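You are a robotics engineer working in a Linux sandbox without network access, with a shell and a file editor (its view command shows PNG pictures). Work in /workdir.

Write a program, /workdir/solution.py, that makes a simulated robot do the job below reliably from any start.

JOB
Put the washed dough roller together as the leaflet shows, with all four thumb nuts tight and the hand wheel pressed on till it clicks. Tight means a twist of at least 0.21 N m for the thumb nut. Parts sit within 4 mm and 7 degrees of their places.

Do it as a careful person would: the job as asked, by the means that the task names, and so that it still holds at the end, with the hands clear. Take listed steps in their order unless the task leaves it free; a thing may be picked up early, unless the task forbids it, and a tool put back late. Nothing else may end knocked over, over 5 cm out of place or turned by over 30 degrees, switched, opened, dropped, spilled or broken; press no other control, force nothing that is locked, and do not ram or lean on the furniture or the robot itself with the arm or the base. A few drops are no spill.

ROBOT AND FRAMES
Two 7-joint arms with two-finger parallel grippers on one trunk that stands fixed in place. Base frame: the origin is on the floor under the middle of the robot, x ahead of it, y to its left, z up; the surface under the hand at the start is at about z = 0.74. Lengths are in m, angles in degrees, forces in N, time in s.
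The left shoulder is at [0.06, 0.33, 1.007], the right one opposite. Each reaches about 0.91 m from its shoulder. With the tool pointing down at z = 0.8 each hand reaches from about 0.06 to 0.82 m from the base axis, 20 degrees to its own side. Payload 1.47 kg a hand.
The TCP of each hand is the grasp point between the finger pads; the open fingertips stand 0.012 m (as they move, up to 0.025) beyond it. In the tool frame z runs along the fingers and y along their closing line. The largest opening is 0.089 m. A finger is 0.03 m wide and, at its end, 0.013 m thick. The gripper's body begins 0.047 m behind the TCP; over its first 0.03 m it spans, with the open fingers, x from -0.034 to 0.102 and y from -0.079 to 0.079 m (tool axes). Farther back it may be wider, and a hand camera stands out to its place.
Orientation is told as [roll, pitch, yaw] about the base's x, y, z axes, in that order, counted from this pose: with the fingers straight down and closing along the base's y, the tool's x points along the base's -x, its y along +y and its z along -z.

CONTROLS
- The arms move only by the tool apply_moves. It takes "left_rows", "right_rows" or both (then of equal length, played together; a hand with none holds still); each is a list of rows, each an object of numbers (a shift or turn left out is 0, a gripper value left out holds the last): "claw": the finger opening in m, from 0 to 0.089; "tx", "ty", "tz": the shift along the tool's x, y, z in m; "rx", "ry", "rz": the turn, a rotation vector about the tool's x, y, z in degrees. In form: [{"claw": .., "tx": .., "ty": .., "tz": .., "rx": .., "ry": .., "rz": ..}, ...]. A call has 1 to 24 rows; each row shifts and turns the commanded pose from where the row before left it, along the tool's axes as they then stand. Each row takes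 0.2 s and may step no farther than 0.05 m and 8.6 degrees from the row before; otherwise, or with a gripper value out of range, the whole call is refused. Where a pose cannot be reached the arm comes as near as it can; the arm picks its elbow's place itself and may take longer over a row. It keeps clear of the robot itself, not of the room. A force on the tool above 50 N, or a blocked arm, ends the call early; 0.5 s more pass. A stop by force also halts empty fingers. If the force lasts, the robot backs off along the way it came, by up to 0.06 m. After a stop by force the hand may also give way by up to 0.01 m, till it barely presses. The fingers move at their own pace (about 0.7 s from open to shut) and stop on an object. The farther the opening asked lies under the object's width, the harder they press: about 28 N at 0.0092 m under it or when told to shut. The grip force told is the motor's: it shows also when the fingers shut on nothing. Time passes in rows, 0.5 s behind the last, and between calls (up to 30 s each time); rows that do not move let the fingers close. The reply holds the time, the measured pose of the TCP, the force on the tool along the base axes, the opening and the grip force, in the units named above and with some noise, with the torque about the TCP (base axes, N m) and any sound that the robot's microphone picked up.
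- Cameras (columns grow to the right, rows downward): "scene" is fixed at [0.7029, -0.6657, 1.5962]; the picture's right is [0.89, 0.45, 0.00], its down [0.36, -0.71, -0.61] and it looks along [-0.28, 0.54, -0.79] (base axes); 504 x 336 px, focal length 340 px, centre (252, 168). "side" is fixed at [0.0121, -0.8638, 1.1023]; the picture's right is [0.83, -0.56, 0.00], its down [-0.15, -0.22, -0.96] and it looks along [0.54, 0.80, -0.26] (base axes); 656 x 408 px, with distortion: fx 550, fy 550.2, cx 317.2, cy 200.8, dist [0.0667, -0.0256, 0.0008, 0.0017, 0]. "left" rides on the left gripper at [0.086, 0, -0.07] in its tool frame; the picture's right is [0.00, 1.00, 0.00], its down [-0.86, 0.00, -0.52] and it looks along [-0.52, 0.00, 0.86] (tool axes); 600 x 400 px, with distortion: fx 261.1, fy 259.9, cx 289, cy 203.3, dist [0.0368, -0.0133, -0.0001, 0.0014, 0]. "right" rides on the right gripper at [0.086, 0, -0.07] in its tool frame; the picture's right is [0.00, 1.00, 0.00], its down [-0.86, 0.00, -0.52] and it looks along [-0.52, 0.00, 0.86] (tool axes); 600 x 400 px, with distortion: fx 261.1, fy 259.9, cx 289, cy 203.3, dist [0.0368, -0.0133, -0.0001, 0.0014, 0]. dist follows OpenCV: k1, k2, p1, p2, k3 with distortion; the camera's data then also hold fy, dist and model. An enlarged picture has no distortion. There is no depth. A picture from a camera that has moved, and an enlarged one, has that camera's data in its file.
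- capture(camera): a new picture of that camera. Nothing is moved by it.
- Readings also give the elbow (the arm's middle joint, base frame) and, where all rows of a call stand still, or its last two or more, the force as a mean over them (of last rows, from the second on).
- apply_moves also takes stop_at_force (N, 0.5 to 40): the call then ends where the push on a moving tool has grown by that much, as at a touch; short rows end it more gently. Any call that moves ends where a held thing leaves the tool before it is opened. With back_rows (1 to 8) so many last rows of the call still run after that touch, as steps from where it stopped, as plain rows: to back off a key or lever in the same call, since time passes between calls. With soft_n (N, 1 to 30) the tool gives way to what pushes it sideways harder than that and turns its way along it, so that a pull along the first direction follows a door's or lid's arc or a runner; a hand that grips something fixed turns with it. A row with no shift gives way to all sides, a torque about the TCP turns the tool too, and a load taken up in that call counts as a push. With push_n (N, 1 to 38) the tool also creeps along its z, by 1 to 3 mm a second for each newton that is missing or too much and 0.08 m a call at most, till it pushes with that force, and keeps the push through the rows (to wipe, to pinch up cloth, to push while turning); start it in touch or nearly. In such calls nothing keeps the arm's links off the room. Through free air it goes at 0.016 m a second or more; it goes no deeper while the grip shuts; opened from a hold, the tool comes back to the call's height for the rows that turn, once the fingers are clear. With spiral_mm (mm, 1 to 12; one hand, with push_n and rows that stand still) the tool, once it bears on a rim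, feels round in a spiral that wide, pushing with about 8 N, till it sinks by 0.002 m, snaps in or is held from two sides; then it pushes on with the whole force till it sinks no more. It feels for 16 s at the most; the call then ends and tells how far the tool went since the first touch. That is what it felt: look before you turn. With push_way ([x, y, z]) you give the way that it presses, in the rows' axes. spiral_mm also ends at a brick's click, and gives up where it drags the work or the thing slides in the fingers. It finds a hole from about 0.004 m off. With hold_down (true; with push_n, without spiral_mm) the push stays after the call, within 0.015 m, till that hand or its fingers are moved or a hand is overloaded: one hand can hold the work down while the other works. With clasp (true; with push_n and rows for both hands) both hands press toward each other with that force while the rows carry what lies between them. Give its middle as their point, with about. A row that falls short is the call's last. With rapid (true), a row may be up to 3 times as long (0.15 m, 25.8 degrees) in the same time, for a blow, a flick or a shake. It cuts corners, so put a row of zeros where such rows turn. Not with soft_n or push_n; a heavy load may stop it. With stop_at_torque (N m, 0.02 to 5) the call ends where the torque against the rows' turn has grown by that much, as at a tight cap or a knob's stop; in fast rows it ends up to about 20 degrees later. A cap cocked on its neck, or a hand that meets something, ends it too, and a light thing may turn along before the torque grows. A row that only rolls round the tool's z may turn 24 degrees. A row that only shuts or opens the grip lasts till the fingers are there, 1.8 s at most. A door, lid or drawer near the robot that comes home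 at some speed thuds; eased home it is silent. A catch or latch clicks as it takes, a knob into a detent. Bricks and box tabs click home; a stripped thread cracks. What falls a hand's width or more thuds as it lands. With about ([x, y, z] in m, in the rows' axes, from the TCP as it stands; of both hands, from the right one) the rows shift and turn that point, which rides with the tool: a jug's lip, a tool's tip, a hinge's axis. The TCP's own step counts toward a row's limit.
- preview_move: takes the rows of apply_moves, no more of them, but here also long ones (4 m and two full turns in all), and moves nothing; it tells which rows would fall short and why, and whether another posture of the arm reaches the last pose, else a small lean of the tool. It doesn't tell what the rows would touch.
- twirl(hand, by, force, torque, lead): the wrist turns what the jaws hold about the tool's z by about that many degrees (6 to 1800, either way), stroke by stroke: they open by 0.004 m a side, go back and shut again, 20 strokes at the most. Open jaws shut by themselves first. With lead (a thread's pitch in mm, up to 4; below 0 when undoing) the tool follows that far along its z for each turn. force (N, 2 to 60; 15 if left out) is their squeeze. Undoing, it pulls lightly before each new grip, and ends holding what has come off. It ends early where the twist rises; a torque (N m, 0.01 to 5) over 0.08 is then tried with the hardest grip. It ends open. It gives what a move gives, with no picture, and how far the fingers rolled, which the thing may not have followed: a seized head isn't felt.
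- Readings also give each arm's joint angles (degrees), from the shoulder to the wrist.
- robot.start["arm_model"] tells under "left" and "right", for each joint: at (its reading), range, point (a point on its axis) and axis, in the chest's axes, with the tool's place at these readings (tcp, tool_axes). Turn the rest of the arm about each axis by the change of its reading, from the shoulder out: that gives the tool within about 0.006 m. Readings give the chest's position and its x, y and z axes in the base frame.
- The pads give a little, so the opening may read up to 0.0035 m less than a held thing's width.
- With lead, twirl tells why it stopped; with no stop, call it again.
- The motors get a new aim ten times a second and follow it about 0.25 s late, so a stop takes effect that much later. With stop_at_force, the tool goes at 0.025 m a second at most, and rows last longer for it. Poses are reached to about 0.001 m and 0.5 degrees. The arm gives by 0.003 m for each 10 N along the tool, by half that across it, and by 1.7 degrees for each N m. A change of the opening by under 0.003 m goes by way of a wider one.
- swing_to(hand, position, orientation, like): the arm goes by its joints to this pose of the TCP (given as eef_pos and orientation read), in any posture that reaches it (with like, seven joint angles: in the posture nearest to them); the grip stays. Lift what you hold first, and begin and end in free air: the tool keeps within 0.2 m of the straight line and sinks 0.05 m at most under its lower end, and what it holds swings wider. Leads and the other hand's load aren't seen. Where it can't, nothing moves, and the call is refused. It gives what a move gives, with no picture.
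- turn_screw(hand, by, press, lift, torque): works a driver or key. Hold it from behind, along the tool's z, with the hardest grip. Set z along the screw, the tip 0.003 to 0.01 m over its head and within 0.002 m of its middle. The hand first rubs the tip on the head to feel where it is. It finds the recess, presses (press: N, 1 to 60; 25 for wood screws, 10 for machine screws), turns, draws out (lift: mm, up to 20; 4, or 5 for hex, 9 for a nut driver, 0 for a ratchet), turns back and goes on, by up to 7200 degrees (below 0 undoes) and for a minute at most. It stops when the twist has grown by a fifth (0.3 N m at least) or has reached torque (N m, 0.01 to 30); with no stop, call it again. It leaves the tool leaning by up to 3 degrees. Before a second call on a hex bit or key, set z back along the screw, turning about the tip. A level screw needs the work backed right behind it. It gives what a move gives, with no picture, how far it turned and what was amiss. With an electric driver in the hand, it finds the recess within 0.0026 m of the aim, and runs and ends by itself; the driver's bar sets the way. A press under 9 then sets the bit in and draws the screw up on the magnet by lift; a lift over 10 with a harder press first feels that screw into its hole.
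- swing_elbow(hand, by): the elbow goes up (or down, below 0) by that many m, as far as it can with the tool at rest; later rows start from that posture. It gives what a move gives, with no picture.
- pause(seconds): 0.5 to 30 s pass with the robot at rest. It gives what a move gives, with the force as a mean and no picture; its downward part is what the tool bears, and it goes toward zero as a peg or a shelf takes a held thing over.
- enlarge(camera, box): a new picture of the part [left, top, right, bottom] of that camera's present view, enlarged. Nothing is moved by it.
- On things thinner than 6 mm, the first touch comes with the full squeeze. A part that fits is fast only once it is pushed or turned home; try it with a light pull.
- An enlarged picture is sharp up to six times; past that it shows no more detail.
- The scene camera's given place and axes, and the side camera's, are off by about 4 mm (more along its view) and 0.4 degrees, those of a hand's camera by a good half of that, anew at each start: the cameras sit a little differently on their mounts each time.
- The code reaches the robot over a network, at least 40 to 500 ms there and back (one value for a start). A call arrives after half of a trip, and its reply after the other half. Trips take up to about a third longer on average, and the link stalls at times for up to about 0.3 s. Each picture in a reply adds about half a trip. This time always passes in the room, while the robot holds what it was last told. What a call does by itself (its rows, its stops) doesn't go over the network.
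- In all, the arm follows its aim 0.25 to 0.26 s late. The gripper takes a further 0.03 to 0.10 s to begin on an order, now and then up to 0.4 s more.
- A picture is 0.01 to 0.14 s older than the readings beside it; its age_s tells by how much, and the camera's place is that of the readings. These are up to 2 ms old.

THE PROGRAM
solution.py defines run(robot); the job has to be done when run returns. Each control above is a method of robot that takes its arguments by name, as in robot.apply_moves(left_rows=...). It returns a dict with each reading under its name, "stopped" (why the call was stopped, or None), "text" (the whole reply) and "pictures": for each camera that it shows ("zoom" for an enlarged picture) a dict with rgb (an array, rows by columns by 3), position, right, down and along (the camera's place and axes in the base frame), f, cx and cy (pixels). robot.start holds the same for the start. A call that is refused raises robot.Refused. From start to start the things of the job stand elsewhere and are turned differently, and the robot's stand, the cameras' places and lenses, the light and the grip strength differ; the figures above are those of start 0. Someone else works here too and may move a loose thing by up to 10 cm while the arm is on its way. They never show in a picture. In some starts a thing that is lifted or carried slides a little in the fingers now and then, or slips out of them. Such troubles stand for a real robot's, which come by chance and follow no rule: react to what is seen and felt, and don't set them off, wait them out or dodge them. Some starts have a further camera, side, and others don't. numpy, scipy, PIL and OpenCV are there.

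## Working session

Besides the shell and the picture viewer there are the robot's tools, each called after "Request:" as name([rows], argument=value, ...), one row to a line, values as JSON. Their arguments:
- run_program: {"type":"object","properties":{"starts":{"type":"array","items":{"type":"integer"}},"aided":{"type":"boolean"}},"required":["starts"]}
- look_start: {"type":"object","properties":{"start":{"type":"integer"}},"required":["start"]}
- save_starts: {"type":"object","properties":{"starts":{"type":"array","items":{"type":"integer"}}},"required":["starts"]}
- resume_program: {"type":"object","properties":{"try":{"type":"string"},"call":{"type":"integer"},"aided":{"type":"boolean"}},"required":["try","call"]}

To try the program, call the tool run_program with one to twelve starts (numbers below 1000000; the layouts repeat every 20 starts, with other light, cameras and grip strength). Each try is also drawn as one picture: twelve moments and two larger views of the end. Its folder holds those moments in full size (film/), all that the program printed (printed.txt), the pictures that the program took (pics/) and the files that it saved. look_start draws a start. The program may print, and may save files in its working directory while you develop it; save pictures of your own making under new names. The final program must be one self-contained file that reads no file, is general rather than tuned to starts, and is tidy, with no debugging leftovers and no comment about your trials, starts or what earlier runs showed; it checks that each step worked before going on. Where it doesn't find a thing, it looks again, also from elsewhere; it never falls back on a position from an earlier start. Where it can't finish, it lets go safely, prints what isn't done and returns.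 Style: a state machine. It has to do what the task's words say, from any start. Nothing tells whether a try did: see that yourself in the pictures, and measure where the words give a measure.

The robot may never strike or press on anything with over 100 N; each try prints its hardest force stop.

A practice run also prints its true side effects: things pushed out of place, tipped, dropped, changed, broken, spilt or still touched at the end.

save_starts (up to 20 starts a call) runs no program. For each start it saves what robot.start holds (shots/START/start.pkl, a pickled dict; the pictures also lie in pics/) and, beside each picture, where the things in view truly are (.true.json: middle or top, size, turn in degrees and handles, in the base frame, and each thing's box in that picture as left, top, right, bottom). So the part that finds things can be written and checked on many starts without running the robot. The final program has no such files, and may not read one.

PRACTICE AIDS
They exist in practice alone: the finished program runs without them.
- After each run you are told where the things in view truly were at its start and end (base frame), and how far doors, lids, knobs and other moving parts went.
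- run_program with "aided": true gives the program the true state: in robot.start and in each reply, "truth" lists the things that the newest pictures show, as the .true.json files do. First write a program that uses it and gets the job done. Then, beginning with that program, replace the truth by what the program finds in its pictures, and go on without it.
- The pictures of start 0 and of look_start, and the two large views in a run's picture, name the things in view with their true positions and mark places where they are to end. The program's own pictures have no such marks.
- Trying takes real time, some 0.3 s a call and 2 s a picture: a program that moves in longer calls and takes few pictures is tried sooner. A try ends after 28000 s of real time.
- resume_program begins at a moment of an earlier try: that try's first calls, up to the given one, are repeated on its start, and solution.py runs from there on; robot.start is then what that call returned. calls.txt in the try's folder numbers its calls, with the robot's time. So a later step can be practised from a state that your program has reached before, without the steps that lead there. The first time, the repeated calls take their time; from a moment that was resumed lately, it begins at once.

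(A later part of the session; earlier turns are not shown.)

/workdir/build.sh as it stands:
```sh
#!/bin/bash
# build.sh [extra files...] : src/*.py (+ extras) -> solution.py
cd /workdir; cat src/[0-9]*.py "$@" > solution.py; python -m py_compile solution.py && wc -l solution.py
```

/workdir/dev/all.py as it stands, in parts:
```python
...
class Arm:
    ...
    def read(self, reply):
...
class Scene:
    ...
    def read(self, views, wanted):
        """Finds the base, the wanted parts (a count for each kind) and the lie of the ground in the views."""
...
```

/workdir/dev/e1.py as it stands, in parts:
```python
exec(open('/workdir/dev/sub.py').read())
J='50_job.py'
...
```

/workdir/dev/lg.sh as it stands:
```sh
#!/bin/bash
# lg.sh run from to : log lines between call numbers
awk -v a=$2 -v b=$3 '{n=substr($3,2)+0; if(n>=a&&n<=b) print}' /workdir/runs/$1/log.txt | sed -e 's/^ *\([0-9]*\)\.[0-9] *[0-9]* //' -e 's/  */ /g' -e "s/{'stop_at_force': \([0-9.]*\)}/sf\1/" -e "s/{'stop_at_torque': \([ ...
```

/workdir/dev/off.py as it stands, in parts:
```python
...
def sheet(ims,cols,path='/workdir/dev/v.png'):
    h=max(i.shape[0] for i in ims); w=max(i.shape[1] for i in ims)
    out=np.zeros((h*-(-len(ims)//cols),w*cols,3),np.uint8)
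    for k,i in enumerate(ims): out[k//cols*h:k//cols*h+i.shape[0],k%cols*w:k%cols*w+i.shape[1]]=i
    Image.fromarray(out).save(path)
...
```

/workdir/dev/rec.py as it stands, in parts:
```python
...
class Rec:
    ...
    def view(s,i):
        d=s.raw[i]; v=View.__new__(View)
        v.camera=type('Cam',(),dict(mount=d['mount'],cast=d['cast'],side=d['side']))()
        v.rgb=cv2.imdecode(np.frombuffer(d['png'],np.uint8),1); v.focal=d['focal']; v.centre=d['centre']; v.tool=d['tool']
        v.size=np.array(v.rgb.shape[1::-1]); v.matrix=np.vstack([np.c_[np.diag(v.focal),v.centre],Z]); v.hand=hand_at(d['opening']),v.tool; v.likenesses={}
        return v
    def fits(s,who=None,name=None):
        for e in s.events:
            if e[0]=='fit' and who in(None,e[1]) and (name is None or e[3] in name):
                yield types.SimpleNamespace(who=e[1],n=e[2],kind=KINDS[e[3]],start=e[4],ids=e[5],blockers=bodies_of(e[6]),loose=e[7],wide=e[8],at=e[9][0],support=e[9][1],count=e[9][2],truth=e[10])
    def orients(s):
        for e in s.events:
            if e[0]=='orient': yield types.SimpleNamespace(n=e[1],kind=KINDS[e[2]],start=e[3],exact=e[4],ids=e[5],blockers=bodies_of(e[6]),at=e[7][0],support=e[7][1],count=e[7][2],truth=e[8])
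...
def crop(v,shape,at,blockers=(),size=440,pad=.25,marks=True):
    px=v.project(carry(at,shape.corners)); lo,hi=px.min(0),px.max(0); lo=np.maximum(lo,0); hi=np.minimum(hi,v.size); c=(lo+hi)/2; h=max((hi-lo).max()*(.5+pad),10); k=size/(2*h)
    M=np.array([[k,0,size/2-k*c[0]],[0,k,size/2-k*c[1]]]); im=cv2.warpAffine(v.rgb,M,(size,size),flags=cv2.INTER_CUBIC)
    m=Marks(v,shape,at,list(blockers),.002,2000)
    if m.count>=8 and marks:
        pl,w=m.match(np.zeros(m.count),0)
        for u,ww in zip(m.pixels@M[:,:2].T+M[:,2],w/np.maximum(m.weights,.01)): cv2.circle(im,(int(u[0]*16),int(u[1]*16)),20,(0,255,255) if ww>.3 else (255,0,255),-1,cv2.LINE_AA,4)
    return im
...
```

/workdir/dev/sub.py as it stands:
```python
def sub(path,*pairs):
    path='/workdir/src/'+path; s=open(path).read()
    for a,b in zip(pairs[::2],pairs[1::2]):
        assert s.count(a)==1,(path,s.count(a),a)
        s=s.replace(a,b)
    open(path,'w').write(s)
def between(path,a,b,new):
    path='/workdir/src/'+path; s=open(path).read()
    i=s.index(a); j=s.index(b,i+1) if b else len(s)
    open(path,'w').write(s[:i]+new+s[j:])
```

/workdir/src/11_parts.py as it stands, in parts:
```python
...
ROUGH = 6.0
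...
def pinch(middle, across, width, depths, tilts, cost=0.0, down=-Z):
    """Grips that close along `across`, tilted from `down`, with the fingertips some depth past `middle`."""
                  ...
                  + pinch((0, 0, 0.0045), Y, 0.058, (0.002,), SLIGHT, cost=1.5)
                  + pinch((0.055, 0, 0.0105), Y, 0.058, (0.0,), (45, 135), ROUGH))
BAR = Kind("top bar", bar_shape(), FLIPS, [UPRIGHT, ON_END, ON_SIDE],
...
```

```bash
cd /workdir && python - <<'E'
exec(open('dev/sub.py').read())
sub('11_parts.py','''                  + pinch((0.055, 0, 0.0105), Y, 0.058, (0.0,), (45, 135), ROUGH))''','''                  + pinch((0.051, 0, 0.0128), Y, 0.058, (0.0,), (45, 135), ROUGH))''')
E
python dev/t_why.py 026_start130 3 feed | tail -4 | cut -c1-250;  python dev/t_replan.py 026_start130 3 feed; timeout 500 python dev/t_mc.py open 12
```

```text
{(1.0, 0.0, 0.0, 0.0): (inf, 0), (0.0, 0.0, 1.0, 1.0): (np.float64(4.7), 8), (0.0, 1.0, 0.0, 0.0): (np.float64(7.9), 6), (0.0, 0.0, 1.0, -1.0): (inf, 0)}
{(1.0, 0.0, 0.0, 0.0): (np.float64(17.1), 20), (0.0, 0.0, 1.0, 1.0): (np.float64(4.7), 8), (0.0, 1.0, 0.0, 0.0): (np.float64(7.9), 9), (0.0, 0.0, 1.0, -1.0): (inf, 0)}
{(1.0, 0.0, 0.0, 0.0): (np.float64(17.1), 24), (0.0, 0.0, 1.0, 1.0): (np.float64(4.7), 8), (0.0, 1.0, 0.0, 0.0): (np.float64(7.9), 9), (0.0, 0.0, 1.0, -1.0): (np.float64(30.1), 8)}
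[(array([66.02,  0.  , 27.82]), array([-0.71,  0.  , -0.71]), [False, False, False]), (array([66.02,  0.  , 27.82]), array([-0.71,  0.  , -0.71]), [False, False, False]), (array([66.02,  0.  , -2.22]), array([-0.71,  0.  ,  0.71]), [False, False, Fal
[0.52 0.21 0.76] [[-0.42, 0.9, 0.12], [0.9, 0.41, 0.14], [0.07, 0.17, -0.98]] 27sR ('left', 0.058, array([ 0.01,  0.  , -0.01]), array([ 0.39, -0.54, -0.75]), np.float64(2.145526005209447)) 5.5 s
side frame (6240) 1s 0:1 1:14sR 2:4 0:1 1:15sR 2:4 0:1 1:15sR 2:4 0:1 1:15sR 2:13sR
steel roller (1200) 0s 0:2 0:3 0:3 0:2 0:3 0:2 0:5 0:3 0:3 0:2 0:3 0:2
gap block (2880) 1s 0:3 1:10R 2:11R 0:3 1:10R 2:11R 0:3 1:10R 2:11R 0:3 1:10R 2:15R
feed table (2640) 1s 0:2 1:5 2:27sR 3:14sR 0:2 1:5 2:27sR 3:14sR 0:2 1:15sR 2:28sR 3:14sR
wooden roller (720) 0s 0:0 0:2 0:1 0:0 0:0 0:0 0:0 0:0 0:1 0:0 0:0 0:0
top block (3120) 1s 0:2 1:9R 2:10R 0:2 1:13R 2:10R 0:2 1:9R 2:14R 0:2 1:9R 2:10R
top bar (1680) 1s 0:0 1:25sR 2:12sR 0:0 1:25sR 2:12sR 0:0 1:25sR 2:13sR 0:0 1:25sR 2:13sR
thumb nut (480) 1s 0:0 1:17sR 2:14sR 0:2 1:17sR 2:17sR 0:0 1:18sR 2:6 0:1 1:17sR 2:14sR
hand wheel (480) 1s 0:2 1:3 2:7R 0:2 1:3 2:7R 0:2 1:3 2:7R 0:3 1:3 2:8R
```

```bash
cd /workdir && ./build.sh dev/shim.py
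```

```text
2290 solution.py
```

Request:
run_program(starts=[200,201,202,203,204,205,206,207])

```text
start 200: the program ran to its end; ended at 1073 s after 564 calls; force stops 0; side effects: none; picture: runs/027_start200/film.png
truly, at the start (base frame, m): roller base middle [0.379, -0.058, 0.821], turned 95.0 degrees; steel roller middle [0.381, 0.25, 0.769], turned -180.0 degrees; wooden roller middle [0.456, 0.26, 0.769], turned -180.0 degrees; side frame middle [0.56, -0.24, 0.81], turned -90.0 degrees; gap block middle [0.469, -0.375, 0.765], turned -102.0 degrees; top block middle [0.732, -0.353, 0.753], turned -149.0 degrees; top bar middle [0.615, 0.335, 0.761], turned -180.0 degrees; feed table middle [0.734, 0.276, 0.753], turned 73.0 degrees; side frame middle [0.56, -0.31, 0.81], turned -90.0 degrees; gap block middle [0.518, -0.172, 0.756], turned 53.0 degrees; top block middle [0.424, -0.296, 0.762], turned 27.0 degrees; top bar middle [0.615, 0.185, 0.761], turned -180.0 degrees; feed table middle [0.537, 0.288, 0.762], turned -99.0 degrees; hand wheel middle [0.561, -0.412, 0.775], turned 178.0 degrees; thumb nut middle [0.69, -0.294, 0.747], turned -169.0 degrees; thumb nut middle [0.575, -0.117, 0.747], turned -59.0 degrees
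truly, at the end (base frame, m): roller base middle [0.379, -0.058, 0.821], turned 95.0 degrees; steel roller middle [0.377, -0.049, 0.794], turned 5.0 degrees; wooden roller middle [0.379, -0.058, 0.841], turned -175.0 degrees; side frame middle [0.385, -0.143, 0.815], turned -86.0 degrees; gap block middle [0.371, 0.026, 0.818], turned -85.0 degrees; top block middle [0.372, 0.026, 0.862], turned -85.0 degrees; top bar middle [0.385, -0.143, 0.882], turned 95.0 degrees; feed table middle [0.325, -0.063, 0.817], turned 94.0 degrees; side frame middle [0.372, 0.026, 0.815], turned -85.0 degrees; gap block middle [0.385, -0.143, 0.818], turned 94.0 degrees; top block middle [0.386, -0.143, 0.862], turned 94.0 degrees; top bar middle [0.373, 0.026, 0.882], turned -85.0 degrees; feed table middle [0.432, -0.053, 0.817], turned -85.0 degrees; hand wheel middle [0.368, 0.065, 0.794], turned -175.0 degrees; thumb nut middle [0.336, 0.024, 0.894], turned 138.0 degrees; thumb nut middle [0.35, -0.145, 0.894], turned -45.0 degrees
Trouble in trying to take the part: the top bar has left the fingers
The dough roller is put together.
sim 1072 s, real 1793 s, cpu 34 s, 564 calls, 240 MB

start 201: the program ran to its end; ended at 1312 s after 626 calls; force stops 0; side effects: none; picture: runs/027_start201/film.png
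truly, at the start (base frame, m): roller base middle [0.49, 0.089, 0.821], turned 12.0 degrees; steel roller middle [0.381, 0.4, 0.769], turned -180.0 degrees; wooden roller middle [0.456, 0.41, 0.769], turned -180.0 degrees; side frame middle [0.56, -0.09, 0.81], turned -90.0 degrees; gap block middle [0.562, -0.348, 0.756], turned -31.0 degrees; top block middle [0.324, -0.01, 0.753], turned 41.0 degrees; top bar middle [0.615, 0.485, 0.761], turned -180.0 degrees; feed table middle [0.535, 0.491, 0.762], turned -90.0 degrees; side frame middle [0.56, -0.16, 0.81], turned -90.0 degrees; gap block middle [0.474, -0.065, 0.765], turned 168.0 degrees; top block middle [0.321, -0.224, 0.753], turned -73.0 degrees; top bar middle [0.615, 0.335, 0.761], turned -180.0 degrees; feed table middle [0.492, 0.27, 0.762], turned 179.0 degrees; hand wheel middle [0.561, -0.262, 0.775], turned 178.0 degrees; thumb nut middle [0.325, -0.072, 0.747], turned 134.0 degrees; thumb nut middle [0.47, -0.241, 0.756], turned -93.0 degrees
truly, at the end (base frame, m): roller base middle [0.49, 0.088, 0.821], turned 12.0 degrees; steel roller middle [0.481, 0.086, 0.794], turned 102.0 degrees; wooden roller middle [0.491, 0.089, 0.841], turned 102.0 degrees; side frame middle [0.407, 0.071, 0.815], turned -168.0 degrees; gap block middle [0.573, 0.106, 0.818], turned 12.0 degrees; top block middle [0.407, 0.071, 0.862], turned 12.0 degrees; top bar middle [0.573, 0.105, 0.882], turned 12.0 degrees; feed table middle [0.479, 0.141, 0.817], turned -168.0 degrees; side frame middle [0.573, 0.106, 0.815], turned 12.0 degrees; gap block middle [0.407, 0.072, 0.818], turned -168.0 degrees; top block middle [0.573, 0.106, 0.862], turned -168.0 degrees; top bar middle [0.407, 0.071, 0.882], turned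 11.0 degrees; feed table middle [0.501, 0.036, 0.817], turned -168.0 degrees; hand wheel middle [0.368, 0.063, 0.794], turned -78.0 degrees; thumb nut middle [0.414, 0.036, 0.894], turned 154.0 degrees; thumb nut middle [0.58, 0.07, 0.894], turned -90.0 degrees
Trouble in trying to bring it before its seat: the side frame has left the fingers
Trouble in trying to bring it before its seat: the feed table has left the fingers
Trouble in trying to see that the part sits right: the feed table is not in its seat
The dough roller is put together.
sim 1312 s, real 2063 s, cpu 75 s, 626 calls, 258 MB

start 202: the program ran to its end; ended at 1684 s after 812 calls; force stops 0; side effects: none; picture: runs/027_start202/film.png
truly, at the start (base frame, m): roller base middle [0.42, 0.16, 0.821], turned -90.0 degrees; steel roller middle [0.333, 0.448, 0.769], turned 180.0 degrees; wooden roller middle [0.408, 0.459, 0.769], turned 180.0 degrees; side frame middle [0.51, -0.04, 0.81], turned -90.0 degrees; gap block middle [0.295, -0.314, 0.756], turned 25.0 degrees; top block middle [0.292, 0.11, 0.753], turned 156.0 degrees; top bar middle [0.568, 0.533, 0.761], turned 180.0 degrees; feed table middle [0.511, 0.566, 0.762], turned 92.0 degrees; side frame middle [0.51, -0.11, 0.81], turned -90.0 degrees; gap block middle [0.276, -0.26, 0.756], turned 146.0 degrees; top block middle [0.424, -0.054, 0.762], turned 25.0 degrees; top bar middle [0.567, 0.383, 0.761], turned 180.0 degrees; feed table middle [0.487, 0.377, 0.762], turned -90.0 degrees; hand wheel middle [0.511, -0.212, 0.775], turned 178.0 degrees; thumb nut middle [0.437, -0.309, 0.747], turned -173.0 degrees; thumb nut middle [0.583, 0.219, 0.747], turned 101.0 degrees
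truly, at the end (base frame, m): roller base middle [0.42, 0.16, 0.821], turned -90.0 degrees; steel roller middle [0.421, 0.149, 0.794], turned 180.0 degrees; wooden roller middle [0.419, 0.16, 0.841], turned 0.0 degrees; side frame middle [0.421, 0.245, 0.815], turned -90.0 degrees; gap block middle [0.419, 0.075, 0.818], turned 90.0 degrees; top block middle [0.419, 0.075, 0.862], turned 90.0 degrees; top bar middle [0.42, 0.075, 0.882], turned 90.0 degrees; feed table middle [0.366, 0.16, 0.817], turned 90.0 degrees; side frame middle [0.42, 0.075, 0.815], turned -90.0 degrees; gap block middle [0.42, 0.245, 0.818], turned -90.0 degrees; top block middle [0.42, 0.245, 0.862], turned 90.0 degrees; top bar middle [0.419, 0.245, 0.882], turned 90.0 degrees; feed table middle [0.475, 0.159, 0.817], turned -90.0 degrees; hand wheel middle [0.511, -0.212, 0.775], turned 179.0 degrees; thumb nut middle [0.456, 0.245, 0.894], turned -25.0 degrees; thumb nut middle [0.456, 0.075, 0.894], turned 94.0 degrees
Trouble in trying to slide it in: the side frame has left the fingers
Trouble in trying to bring it before its seat: the feed table cannot be brought home in this grip
Trouble in trying to take the part: the thumb nut has left the fingers
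Trouble in trying to bring it before its seat: the thumb nut has left the fingers
Trouble in trying to run a nut down and tighten it: the nut is not on its rod
Trouble in trying to run a nut down and tighten it: the nut does not get tight
Trouble in trying to run a nut down and tighten it: the nut does not get tight
Trouble in trying to run a nut down and tighten it: the nut does not get tight
Trouble in trying to run a nut down and tighten it: the nut does not get tight
Trouble in trying to see that the part sits right: the thumb nut is not in its seat
Not done: 1 x thumb nut
Not done: 1 x hand wheel
sim 1684 s, real 2680 s, cpu 49 s, 812 calls, 266 MB

start 203: the program ran to its end; ended at 1171 s after 552 calls; force stops 0; side effects: none; picture: runs/027_start203/film.png
truly, at the start (base frame, m): roller base middle [0.473, -0.01, 0.821], turned 166.0 degrees; steel roller middle [0.381, 0.25, 0.769], turned -180.0 degrees; wooden roller middle [0.456, 0.26, 0.769], turned -180.0 degrees; side frame middle [0.56, -0.24, 0.81], turned -90.0 degrees; gap block middle [0.426, -0.218, 0.765], turned -179.0 degrees; top block middle [0.645, -0.351, 0.755], turned 24.0 degrees; top bar middle [0.615, 0.335, 0.761], turned -180.0 degrees; feed table middle [0.535, 0.341, 0.762], turned -90.0 degrees; side frame middle [0.56, -0.31, 0.81], turned -90.0 degrees; gap block middle [0.328, -0.299, 0.756], turned 126.0 degrees; top block middle [0.367, -0.145, 0.753], turned -102.0 degrees; top bar middle [0.615, 0.185, 0.761], turned -180.0 degrees; feed table middle [0.535, 0.179, 0.762], turned -90.0 degrees; hand wheel middle [0.561, -0.412, 0.775], turned 178.0 degrees; thumb nut middle [0.445, -0.449, 0.756], turned -44.0 degrees; thumb nut middle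 [0.556, -0.165, 0.747], turned -27.0 degrees
truly, at the end (base frame, m): roller base middle [0.473, -0.011, 0.821], turned 166.0 degrees; steel roller middle [0.465, -0.009, 0.794], turned 76.0 degrees; wooden roller middle [0.473, -0.009, 0.841], turned -104.0 degrees; side frame middle [0.39, 0.011, 0.815], turned -14.0 degrees; gap block middle [0.391, 0.01, 0.818], turned 166.0 degrees; top block middle [0.557, -0.031, 0.862], turned 166.0 degrees; top bar middle [0.555, -0.032, 0.882], turned -14.0 degrees; feed table middle [0.486, 0.041, 0.817], turned 166.0 degrees; side frame middle [0.556, -0.031, 0.815], turned -14.0 degrees; gap block middle [0.557, -0.031, 0.818], turned 166.0 degrees; top block middle [0.391, 0.011, 0.862], turned -14.0 degrees; top bar middle [0.391, 0.009, 0.882], turned 166.0 degrees; feed table middle [0.46, -0.064, 0.817], turned 166.0 degrees; hand wheel middle [0.353, 0.019, 0.794], turned -103.0 degrees; thumb nut middle [0.382, -0.025, 0.894], turned -15.0 degrees; thumb nut middle [0.399, 0.045, 0.894], turned 53.0 degrees
Trouble in trying to take the part: the fingers did not close on the top block as they should
The dough roller is put together.
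sim 1171 s, real 1858 s, cpu 40 s, 552 calls, 252 MB

start 204: the program ran to its end; ended at 1525 s after 769 calls; force stops 0; side effects: none; picture: runs/027_start204/film.png
truly, at the start (base frame, m): roller base middle [0.408, 0.004, 0.821], turned -86.0 degrees; steel roller middle [0.333, 0.282, 0.769], turned -173.0 degrees; wooden roller middle [0.406, 0.301, 0.769], turned -173.0 degrees; side frame middle [0.51, -0.19, 0.81], turned -90.0 degrees; gap block middle [0.532, -0.111, 0.754], turned 78.0 degrees; top block middle [0.426, -0.242, 0.762], turned -143.0 degrees; top bar middle [0.555, 0.394, 0.761], turned -173.0 degrees; feed table middle [0.708, 0.349, 0.753], turned 44.0 degrees; side frame middle [0.51, -0.26, 0.81], turned -90.0 degrees; gap block middle [0.521, -0.032, 0.756], turned -13.0 degrees; top block middle [0.421, -0.165, 0.762], turned 32.0 degrees; top bar middle [0.573, 0.245, 0.761], turned -173.0 degrees; feed table middle [0.494, 0.23, 0.762], turned -83.0 degrees; hand wheel middle [0.511, -0.362, 0.775], turned 178.0 degrees; thumb nut middle [0.29, 0.056, 0.747], turned 119.0 degrees; thumb nut middle [0.589, -0.392, 0.751], turned -56.0 degrees
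truly, at the end (base frame, m): roller base middle [0.408, 0.004, 0.821], turned -86.0 degrees; steel roller middle [0.41, -0.005, 0.794], turned -176.0 degrees; wooden roller middle [0.407, 0.005, 0.841], turned 4.0 degrees; side frame middle [0.413, -0.081, 0.815], turned -86.0 degrees; gap block middle [0.414, -0.08, 0.818], turned -87.0 degrees; top block middle [0.414, -0.081, 0.862], turned -86.0 degrees; top bar middle [0.413, -0.082, 0.882], turned 94.0 degrees; feed table middle [0.355, 0.0, 0.817], turned 94.0 degrees; side frame middle [0.403, 0.088, 0.815], turned 93.0 degrees; gap block middle [0.403, 0.089, 0.818], turned 93.0 degrees; top block middle [0.403, 0.089, 0.862], turned 93.0 degrees; top bar middle [0.403, 0.089, 0.882], turned -87.0 degrees; feed table middle [0.462, 0.007, 0.817], turned -86.0 degrees; hand wheel middle [0.417, -0.12, 0.794], turned 6.0 degrees; thumb nut middle [0.367, 0.086, 0.894], turned 83.0 degrees; thumb nut middle [0.449, -0.079, 0.894], turned -35.0 degrees
Trouble in trying to bring it before its seat: the side frame has left the fingers
Trouble in trying to see that the part sits right: the side frame is not in its seat
Trouble in trying to bring it before its seat: the side frame has left the fingers
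Trouble in trying to see that the part sits right: the side frame is not in its seat
Trouble in trying to bring it before its seat: the feed table has left the fingers
The dough roller is put together.
sim 1525 s, real 2342 s, cpu 83 s, 769 calls, 276 MB

start 205: the program ran to its end; ended at 1155 s after 601 calls; force stops 0; side effects: none; picture: runs/027_start205/film.png
truly, at the start (base frame, m): roller base middle [0.548, 0.062, 0.821], turned 11.0 degrees; steel roller middle [0.431, 0.35, 0.769], turned -180.0 degrees; wooden roller middle [0.506, 0.36, 0.769], turned -180.0 degrees; side frame middle [0.61, -0.14, 0.81], turned -90.0 degrees; gap block middle [0.396, -0.035, 0.756], turned 92.0 degrees; top block middle [0.697, -0.248, 0.754], turned 97.0 degrees; top bar middle [0.665, 0.435, 0.761], turned -180.0 degrees; feed table middle [0.805, 0.417, 0.753], turned -56.0 degrees; side frame middle [0.61, -0.21, 0.81], turned -90.0 degrees; gap block middle [0.505, -0.394, 0.757], turned 169.0 degrees; top block middle [0.678, -0.316, 0.762], turned -49.0 degrees; top bar middle [0.665, 0.285, 0.761], turned -180.0 degrees; feed table middle [0.585, 0.279, 0.762], turned -90.0 degrees; hand wheel middle [0.611, -0.312, 0.775], turned 178.0 degrees; thumb nut middle [0.705, -0.002, 0.747], turned 6.0 degrees; thumb nut middle [0.586, -0.394, 0.747], turned 25.0 degrees
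truly, at the end (base frame, m): roller base middle [0.548, 0.062, 0.821], turned 11.0 degrees; steel roller middle [0.54, 0.059, 0.794], turned 101.0 degrees; wooden roller middle [0.549, 0.06, 0.841], turned 101.0 degrees; side frame middle [0.464, 0.044, 0.815], turned 11.0 degrees; gap block middle [0.465, 0.045, 0.818], turned 11.0 degrees; top block middle [0.465, 0.044, 0.862], turned -169.0 degrees; top bar middle [0.631, 0.079, 0.882], turned 11.0 degrees; feed table middle [0.558, 0.008, 0.817], turned 12.0 degrees; side frame middle [0.632, 0.078, 0.815], turned -169.0 degrees; gap block middle [0.633, 0.078, 0.818], turned 11.0 degrees; top block middle [0.632, 0.077, 0.862], turned -169.0 degrees; top bar middle [0.465, 0.045, 0.882], turned -168.0 degrees; feed table middle [0.538, 0.115, 0.817], turned -169.0 degrees; hand wheel middle [0.427, 0.038, 0.794], turned 100.0 degrees; thumb nut middle [0.625, 0.114, 0.894], turned -39.0 degrees; thumb nut middle [0.639, 0.043, 0.894], turned -40.0 degrees
Trouble in trying to take the part: the fingers met something on their way to the thumb nut
The dough roller is put together.
sim 1155 s, real 1895 s, cpu 42 s, 601 calls, 250 MB

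start 206: the program ran to its end; ended at 1222 s after 524 calls; force stops 0; side effects: none; picture: runs/027_start206/film.png
truly, at the start (base frame, m): roller base middle [0.387, 0.075, 0.821], turned 28.0 degrees; steel roller middle [0.334, 0.368, 0.769], turned -176.0 degrees; wooden roller middle [0.408, 0.384, 0.769], turned -176.0 degrees; side frame middle [0.51, -0.14, 0.81], turned -90.0 degrees; gap block middle [0.565, 0.088, 0.756], turned 43.0 degrees; top block middle [0.532, -0.391, 0.754], turned -174.0 degrees; top bar middle [0.561, 0.471, 0.761], turned -176.0 degrees; feed table middle [0.481, 0.471, 0.762], turned -86.0 degrees; side frame middle [0.51, -0.21, 0.81], turned -90.0 degrees; gap block middle [0.358, -0.184, 0.765], turned 16.0 degrees; top block middle [0.311, -0.309, 0.762], turned 158.0 degrees; top bar middle [0.573, 0.322, 0.761], turned -176.0 degrees; feed table middle [0.493, 0.309, 0.762], turned -86.0 degrees; hand wheel middle [0.511, -0.312, 0.775], turned 178.0 degrees; thumb nut middle [0.595, -0.042, 0.747], turned -27.0 degrees; thumb nut middle [0.64, -0.248, 0.747], turned 135.0 degrees
truly, at the end (base frame, m): roller base middle [0.387, 0.075, 0.821], turned 28.0 degrees; steel roller middle [0.379, 0.071, 0.794], turned 118.0 degrees; wooden roller middle [0.388, 0.076, 0.841], turned 118.0 degrees; side frame middle [0.312, 0.035, 0.815], turned -152.0 degrees; gap block middle [0.312, 0.035, 0.818], turned 28.0 degrees; top block middle [0.462, 0.116, 0.862], turned 28.0 degrees; top bar middle [0.462, 0.115, 0.882], turned 29.0 degrees; feed table middle [0.362, 0.122, 0.817], turned -151.0 degrees; side frame middle [0.462, 0.116, 0.815], turned 28.0 degrees; gap block middle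 [0.463, 0.116, 0.818], turned 28.0 degrees; top block middle [0.311, 0.035, 0.862], turned -152.0 degrees; top bar middle [0.313, 0.034, 0.882], turned -151.0 degrees; feed table middle [0.413, 0.027, 0.817], turned -152.0 degrees; hand wheel middle [0.278, 0.016, 0.794], turned 118.0 degrees; thumb nut middle [0.295, 0.066, 0.894], turned -54.0 degrees; thumb nut middle [0.479, 0.084, 0.894], turned 143.0 degrees
The dough roller is put together.
sim 1222 s, real 1912 s, cpu 37 s, 524 calls, 234 MB

start 207: the program ran to its end; ended at 1107 s after 594 calls; force stops 0; side effects: none; picture: runs/027_start207/film.png
truly, at the start (base frame, m): roller base middle [0.463, 0.06, 0.821], turned -89.0 degrees; steel roller middle [0.381, 0.35, 0.769], turned -180.0 degrees; wooden roller middle [0.456, 0.36, 0.769], turned -180.0 degrees; side frame middle [0.56, -0.14, 0.81], turned -90.0 degrees; gap block middle [0.582, -0.027, 0.756], turned -46.0 degrees; top block middle [0.457, -0.137, 0.762], turned 142.0 degrees; top bar middle [0.615, 0.435, 0.761], turned -180.0 degrees; feed table middle [0.535, 0.441, 0.762], turned -90.0 degrees; side frame middle [0.56, -0.21, 0.81], turned -90.0 degrees; gap block middle [0.605, 0.048, 0.756], turned 87.0 degrees; top block middle [0.398, -0.419, 0.753], turned -38.0 degrees; top bar middle [0.615, 0.285, 0.761], turned -180.0 degrees; feed table middle [0.345, 0.142, 0.758], turned 91.0 degrees; hand wheel middle [0.561, -0.312, 0.775], turned 178.0 degrees; thumb nut middle [0.325, -0.168, 0.747], turned -64.0 degrees; thumb nut middle [0.345, -0.04, 0.747], turned 34.0 degrees
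truly, at the end (base frame, m): roller base middle [0.463, 0.06, 0.821], turned -89.0 degrees; steel roller middle [0.464, 0.051, 0.794], turned -179.0 degrees; wooden roller middle [0.463, 0.06, 0.841], turned 1.0 degrees; side frame middle [0.465, -0.026, 0.815], turned -89.0 degrees; gap block middle [0.465, -0.025, 0.818], turned -89.0 degrees; top block middle [0.462, 0.145, 0.862], turned -89.0 degrees; top bar middle [0.465, -0.025, 0.882], turned 90.0 degrees; feed table middle [0.517, 0.06, 0.817], turned -90.0 degrees; side frame middle [0.462, 0.145, 0.815], turned -89.0 degrees; top block middle [0.465, -0.025, 0.862], turned -89.0 degrees; top bar middle [0.463, 0.144, 0.882], turned -89.0 degrees; feed table middle [0.41, 0.059, 0.817], turned 91.0 degrees; hand wheel middle [0.466, -0.063, 0.794], turned 1.0 degrees; thumb nut middle [0.428, -0.026, 0.894], turned -40.0 degrees; thumb nut middle [0.5, -0.025, 0.894], turned -29.0 degrees; thumb nut middle [0.427, 0.144, 0.894], turned 131.0 degrees
Trouble in trying to take the part: the fingers did not close on the feed table as they should
Trouble in trying to choose the next part and look at it closely: the thumb nut is not where it was seen
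The dough roller is put together.
sim 1107 s, real 1864 s, cpu 43 s, 594 calls, 252 MB
```

```bash
cd /workdir; grep -n "TROUBLE" runs/027_start202/log.txt | cut -c1-200
```

```text
78:  115.2   181 #60 TROUBLE insert Dropped('the side frame has left the fingers')
217:  278.8   422 #158 TROUBLE carry Trouble('the feed table cannot be brought home in this grip')
631:  855.0  1316 #471 TROUBLE pick Dropped('the thumb nut has left the fingers')
729: 1041.8  1621 #558 TROUBLE carry Dropped('the thumb nut has left the fingers')
787: 1142.2  1749 #611 TROUBLE tighten Trouble('the nut is not on its rod')
851: 1280.0  1986 #663 TROUBLE tighten Trouble('the nut does not get tight')
911: 1412.8  2221 #711 TROUBLE tighten Trouble('the nut does not get tight')
966: 1539.5  2431 #754 TROUBLE tighten Trouble('the nut does not get tight')
1025: 1669.9  2662 #801 TROUBLE tighten Trouble('the nut does not get tight')
1045: 1680.3  2677 #810 TROUBLE check Trouble('the thumb nut is not in its seat')
```

View /workdir/runs/027_start202/film.png

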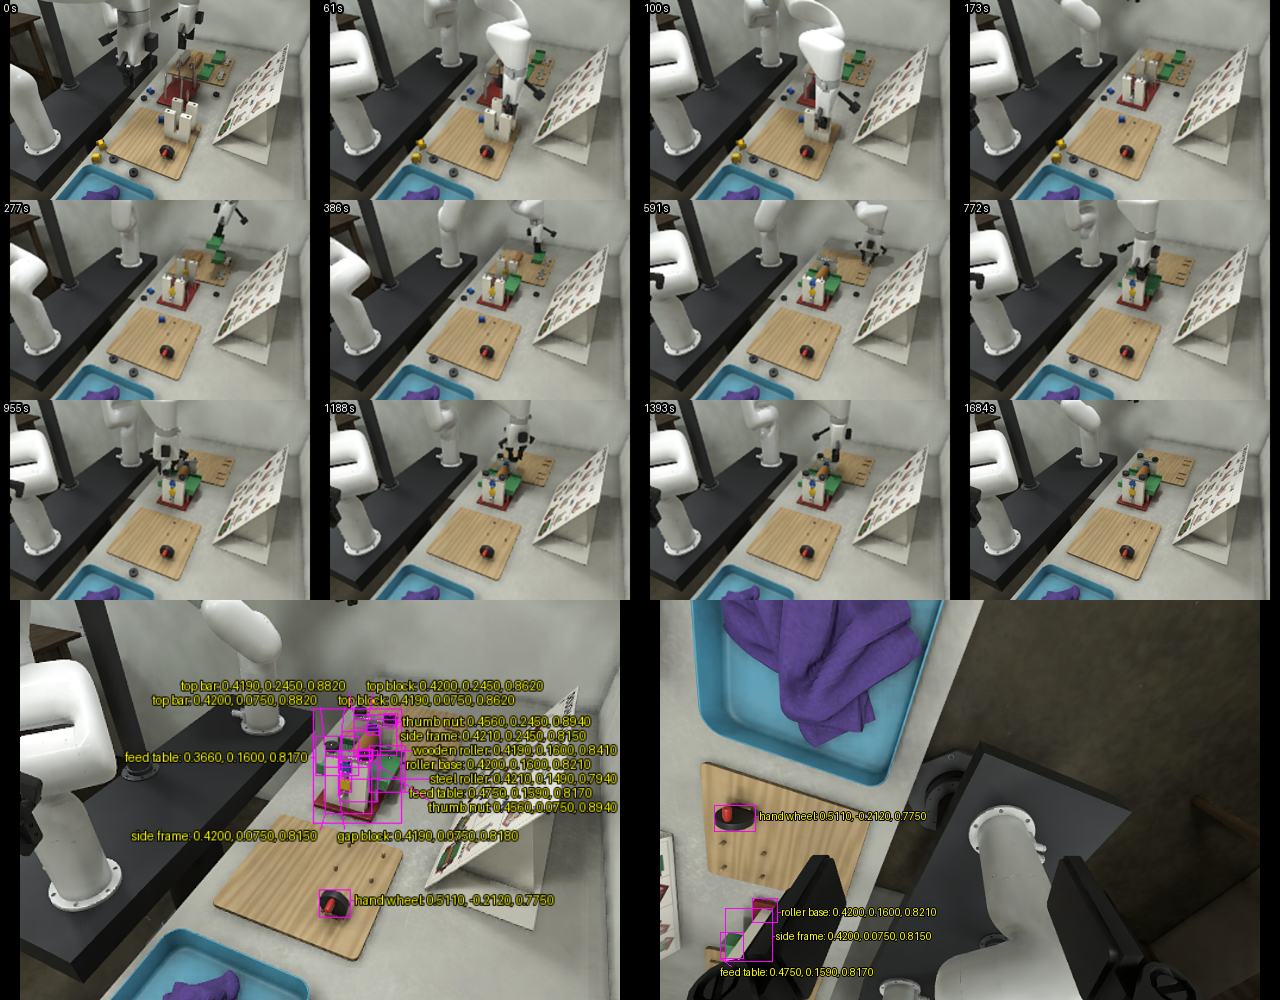

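```bash
cd /workdir && W=190 dev/lg.sh 027_start202 548 668 | awk 'NR<=75 || NR%3==0'
```

```text
#548 plan right cost 1.9 grip p[3.7 0. 30.9] z[-0.2 0. -1. ] w0.03 open 0.048 pick 0.3 goal [-85. 36. 147.] 0.1s
#548 PICK thumb nut
#549 r swing p[436.8 -312.2 826.2] o(0. 8.8 -102.4) F[0. -0.5 0. ] w38.9 
#550 r 1r p[436.8 -312.2 826.3] o(0.1 8.8 -102.4) F[0. 0.3 0.1] w48.1 
#551 fit pick thumb nut v[120, 118, 119] sup 0.59 n 248 d[-0. 0.1 -0.1] r[0.2 -0. -0.4] 
#551 fit pick thumb nut v[120] sup 0.68 n 83 d[-0.2 0.3 -0. ] r[-0.2 -0.2 -0.1] 
#552 r 8r sf5 p[436.2 -313. 778.6] o(-0.4 9.5 -103. ) F[-0. -0.1 0.1] w47.8 
#553 r 6r sf5 p[435.9 -310.9 771. ] o(-0.1 9.1 -102.9) F[0.1 -0. 0.1] w47.8 
#554 r 3r p[436.2 -312. 771.1] o(-0.1 9.1 -102.9) F[0.3 0. 0.1] w48.0 
#555 r 1r p[435.8 -312.1 771. ] o(0.3 9.4 -102.8) F[0.2 -0.1 -0.1] w29.2 
#556 r 6r p[435.9 -313.4 796.9] o(0.3 9.4 -102.8) F[-0.2 0.1 -0. ] w29.2 
#556 CARRY thumb nut
#557 r 8r p[435.7 -312.2 955.7] o(0.3 9.4 -102.8) F[-0.1 -0.2 0.3] w29.2 
#558 r swing p[496.8 171.3 968.2] o(-0.1 8.7 -117.4) F[-0.7 1.5 -1.2] w0.0 heard: thud, thud stopped (right hand): the held thing left the tool
#558 TROUBLE carry Dropped('the thumb nut has left the fingers')
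#558 RECOVER thumb nut
#559 r 6r p[497.7 169.2 1009.6] o(0.2 8.6 -117.4) F[0. 0.2 0.1] w0.0 
#559 SURVEY thumb nut
#560 r swing p[499.6 -190.4 1053.6] o(0.1 10.2 -90. ) F[-0.1 -0.4 -0.8] w0.0 
#561 r 1r p[499.7 -189.9 1053.8] o(0.1 10.2 -90. ) F[-0.2 -0. 0.2] w89.0 
#563 r swing p[490.9 -115.1 1054.3] o(-0.1 10.1 170.1) F[0.2 0.5 -0.3] w89.0 
#565 r swing p[499.7 134.7 1054.8] o(-0.1 0.1 90. ) F[0.1 0.3 0.2] w89.0 
#567 r swing p[468.5 133.5 1051.1] o(0. -4.8 -150. ) F[0.2 0.1 -0.3] w89.0 
#569 r 24r p[238.6 -498.9 1081.9] o(0. 0. 117.6) F[0.2 0.4 -0.7] w89.0 
#570 r 1r p[238.8 -498.6 1081.7] o(0.1 0. 117.7) F[-0.2 -0.3 0. ] w89.0 
#571 l swing p[500.2 509.7 1054.2] o(-0.1 10.1 89.9) F[-0.7 0.7 0.2] w44.3 
#572 l 1r p[500.2 509.7 1054.2] o(-0.1 10.1 89.9) F[-0.1 0.1 -0.1] w88.7 
#574 l swing p[490.1 434.7 1054.4] o(-0.2 10.2 -170. ) F[0.4 0.5 -0.4] w88.7 
#576 l swing p[499.9 185.3 1054.5] o(0. 0. -90.1) F[0.1 0.1 0.7] w88.7 
#578 l swing p[514.9 134.1 1050.5] o(0.1 -5.1 150.1) F[-0.7 -0.1 -0.4] w88.7 
#580 l swing p[488.3 106.4 1037.2] o(-0.1 -14.9 30. ) F[0.2 -0.1 0.2] w88.7 
#581 fit find_base base v9 sup 0.56 n 436 d[0.1 0.1 -0. ] r[0. 0. 0.] 
#581 scene [('base', [420, 160, 746]), ('hand wheel', [514, -198, 775]), ('thumb nut', [386, -246, 756])] front 0.2505
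#581 CHOOSE thumb nut
#582 l swing p[240.7 499.2 1080.4] o(0. -0.1 163.2) F[-0.2 -0.5 -0.9] w88.7 
#583 r swing p[333.5 -259.3 974.1] o(0.1 -0.3 -165.4) F[0.4 0.6 0.4] w89.0 
#585 r swing p[278.3 -335.7 945.1] o(0.1 -0.1 154.2) F[0.7 0.2 -0.3] w89.0 
#586 orient thumb nut v[130, 131] sup 0.56/0.50 n 164 d[-3.2 -4.1 -5.3] z[-0.3 0.3 10. ] 0.2s
#586 PLAN thumb nut
#587 r swing p[239.7 -500.4 1079.9] o(-0.2 -0.1 112.2) F[0. 0. -0.8] w89.0 
#588 plan left cost 2.3 grip p[4.2 0. 33.8] z[-0.2 0. -1. ] w0.03 open 0.048 pick 0.2 goal [-85. 36. 147.] 0.2s
#588 PICK thumb nut
#589 l 24r p[367.9 -163. 886.2] o(0.5 6.9 134. ) F[0.5 -0.1 0.3] w88.7 
#590 l 5r p[384.8 -243.6 864. ] o(0.2 7.8 130.3) F[-0. -0.3 -0.3] w88.7 
#591 l 4r p[379.1 -249.5 834.6] o(0.2 7.7 130.4) F[-0.1 -0. -0.1] w47.7 
#592 fit pick thumb nut v[132, 130, 131] sup 0.56 n 247 d[-0. 0.2 0.2] r[0.7 0.1 -0.8] 
#592 fit pick thumb nut v[132] sup 0.64 n 83 d[0.1 0.2 0.4] r[-0.1 0.1 -0. ] 
#593 l 8r sf5 p[381. -248.5 787. ] o(0. 6.9 129.5) F[0.1 0.2 -0.2] w47.7 
#594 l 6r sf5 p[382.9 -247.5 777.4] o(0. 6.9 129.5) F[0. -0. 0.3] w47.7 
#595 l 3r p[380.4 -247.5 777.2] o(-0.3 7.4 129.2) F[-0.2 -0.1 0.2] w47.7 
#596 l 3r p[380.4 -247.4 777.1] o(-0.3 7.4 129.2) F[0.3 -0.2 -0.1] w47.7 
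#597 l 3r p[381.3 -248.3 777.5] o(0.1 6.8 129.2) F[0.1 0. -0. ] w47.7 
#598 l 1r p[382. -247.6 777.5] o(0.1 6.8 129.7) F[0.2 0.1 -0.2] w30.1 
#599 l 6r p[382.1 -247.5 802.4] o(0.1 6.8 129.7) F[0.1 0.1 -0.4] w30.1 
#599 CARRY thumb nut
#600 l 8r p[382.3 -245.9 958.2] o(0.1 6.8 129.7) F[-0.1 -0. 0.1] w30.1 
#601 l 19r p[455.7 244.7 955.9] o(0.1 9.9 164.8) F[0.3 0.6 0.1] w30.1 
#602 fit measure thumb nut v[133] sup 0.64 n 83 d[-0.2 0.2 0.2] r[-0.5 -1.7 0. ] 
#602 fit measure thumb nut v[133] sup 0.65 n 83 d[-0.1 0.1 0.2] r[-0.8 -2.9 0. ] 
#602 fit measure base v[133] sup 0.69 n 39 d[-0.5 0.1 0.1] r[0. 0. -0.] 
#602 fit measure base v[133] sup 0.70 n 39 d[-0.7 0.2 0. ] r[0. 0. 0.] 
#602 INSERT thumb nut
#603 l 5r sf5 p[451.9 245.2 939.5] o(-0.1 8.2 165.1) F[0. -0. -0.1] w30.1 
#604 l 3r p[452.9 245.7 939.4] o(-0.1 8.2 165.1) F[0. -0.4 -0.1] w30.1 
#605 l 10r sf5 p[453.2 246.2 926.3] o(-0.1 8.1 165.1) F[-0.9 0.5 0.4] w30.1 STOP
#605 TIGHTEN thumb nut
#606 l 1r p[453.2 246.3 926.3] o(0.3 8.4 165.2) F[-0.3 -0.1 -0.1] w38.9 
#607 l 7r p[453.2 247.7 956.7] o(0.3 8.4 165.1) F[0.1 -0. 0.1] w38.9 
#608 l swing p[456.5 245.6 962.9] o(-0.1 0.2 -61.9) F[0.3 -0.1 0.1] w38.9 
#609 l 1r p[456.4 245.6 962.9] o(-0.1 0.2 -61.9) F[0.1 -0.1 0.5] w43.8 
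#610 l 7r sf5 p[456.5 244.7 921.7] o(0.2 -0.2 -62.5) F[0.1 0.2 -0.2] w43.8 
#611 l 13r st0.12 p[456.6 244.8 922. ] o(0. 0.1 18.4) F[-0.8 0.2 3.2] w25.5 
#611 TROUBLE tighten Trouble('the nut is not on its rod')
#611 RECOVER thumb nut
#612 l 1r p[456.1 244.6 920.9] o(0. 0.1 18.9) F[0. 0.2 0.3] w39.2 
#614 l swing p[493. 286.2 1120. ] o(0.1 -0.1 47.8) F[-0.1 -0.4 -0.6] w39.2 
#617 fit check thumb nut v[134, 135] sup 0.56 n 161 d[0.7 0. -4.8] r[-0.8 0.3 0. ] 
#621 fit check thumb nut v[134, 135, 136, 137] sup 0.60 n 329 d[0.7 0.1 -4.4] r[0.2 0.3 -0. ] 
#621 fit check thumb nut v[134, 135, 136, 137] sup 0.31 n 335 d[0.6 0. 0.1] r[-1.4 -2.1 -0.1] 
#621 fit check thumb nut v[134, 135, 136, 137] sup 0.15 n 334 d[-0.2 -0.3 0.1] r[0.1 -0.1 -0. ] 
#621 fit check thumb nut v[134, 135, 136, 137] sup 0.16 n 334 d[-0.7 -0.4 -2.7] r[3.3 1.6 0.1] 
#623 l 1r p[456.2 245.2 955.2] o(-0.1 0.1 -61.9) F[0.2 -0. 0.1] w44.1 
#626 l 14r p[454.7 245.1 914.7] o(0.2 -0.1 -44.7) F[0.1 0.6 1.2] w38.2 
#629 l 14r p[456. 246.1 915.5] o(0. 0.1 -44.4) F[0.6 -0.1 0.3] w38.5 
#632 l 14r p[455.7 244.6 915.5] o(-0.2 -0.2 -44.8) F[-0.2 0.1 0.1] w38.2 
#635 l 3r p[456.5 245.8 915.4] o(-0.1 -0.1 -44.7) F[0. 0.2 0. ] w37.5 
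#638 l 14r st0.12 p[456.2 245.2 915.9] o(0.2 0.3 18.4) F[-1.9 -1. -0.1] w29.4 
#641 l 14r st0.12 p[455.3 244.8 914.5] o(0.1 -0.2 19.2) F[0. 0. 0.4] w29.5 
#644 l 14r p[456.1 245.3 914.6] o(0. 0.1 -44.3) F[-1.1 -0.4 -0.1] w37.9 
#647 l 3r p[455.2 245.4 915.3] o(0.1 -0.2 -45.4) F[0.5 0.1 0.4] w37.5 
#650 l 3r p[455.3 245.9 914.4] o(-0.2 -0.1 -43.8) F[0.3 -0.1 0.3] w37.5 
#653 l 14r p[455.1 243.5 915.3] o(0.1 0. -44.3) F[-0.3 0.3 -0.2] w37.5 
#656 l 3r p[456.2 244.9 915.7] o(0.1 0.1 -44.6) F[0.1 -0. 0. ] w37.5 
#659 l 14r st0.12 p[456.1 245.8 916. ] o(-0.3 -0.2 19.3) F[0.5 -0.4 0.2] w29.3 
#662 l 14r st0.12 p[455.4 245.7 914.9] o(-0.1 0. 19.5) F[0.3 -0.8 0.2] w29.1 
#663 RECOVER thumb nut
#665 l swing p[472.8 192.7 1112.8] o(0. 0. -71.9) F[-0.3 1.1 0.4] w37.3 
#668 fit check thumb nut v[138, 139] sup 0.61 n 164 d[-0.6 0. -4.1] r[0.5 0.2 0.2] 
```

```bash
cd /workdir && grep -n "def " dev/off.py && cat > dev/t_o.py <<'E'
"""t_o.py RUN callnumber : re-run orient on a recorded look"""
exec(open('/workdir/dev/rec.py').read())
r=Rec(sys.argv[1]); o=[o for o in r.orients() if o.n==int(sys.argv[2])][0]
vs=[r.view(i) for i in o.ids]
ims=[crop(v,o.kind.shape,o.at,o.blockers,marks=m,size=330) for m in (0,1) for v in vs]
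for i in sys.argv[3:]:
    f=[f for f in r.fits() if int(i) in f.ids and f.kind is o.kind][0]; ims+=[crop(r.view(int(i)),o.kind.shape,f.at,[],marks=m,size=330,pad=.5) for m in (0,1)]
sheet(ims,4)
E
python dev/t_o.py 027_start202 586 133 134
```

```text
8:def load(path):
17:def true_pose(t):
21:def overlay(v,items,scale=1):
29:def sheet(ims,cols,path='/workdir/dev/v.png'):
34:def relief_image(r,s=4): return cv2.applyColorMap((np.sqrt(r.heights[::s,::s]/3000).clip(0,1)*255).astype(np.uint8),cv2.COLORMAP_TURBO)[...,::-1].copy()
```

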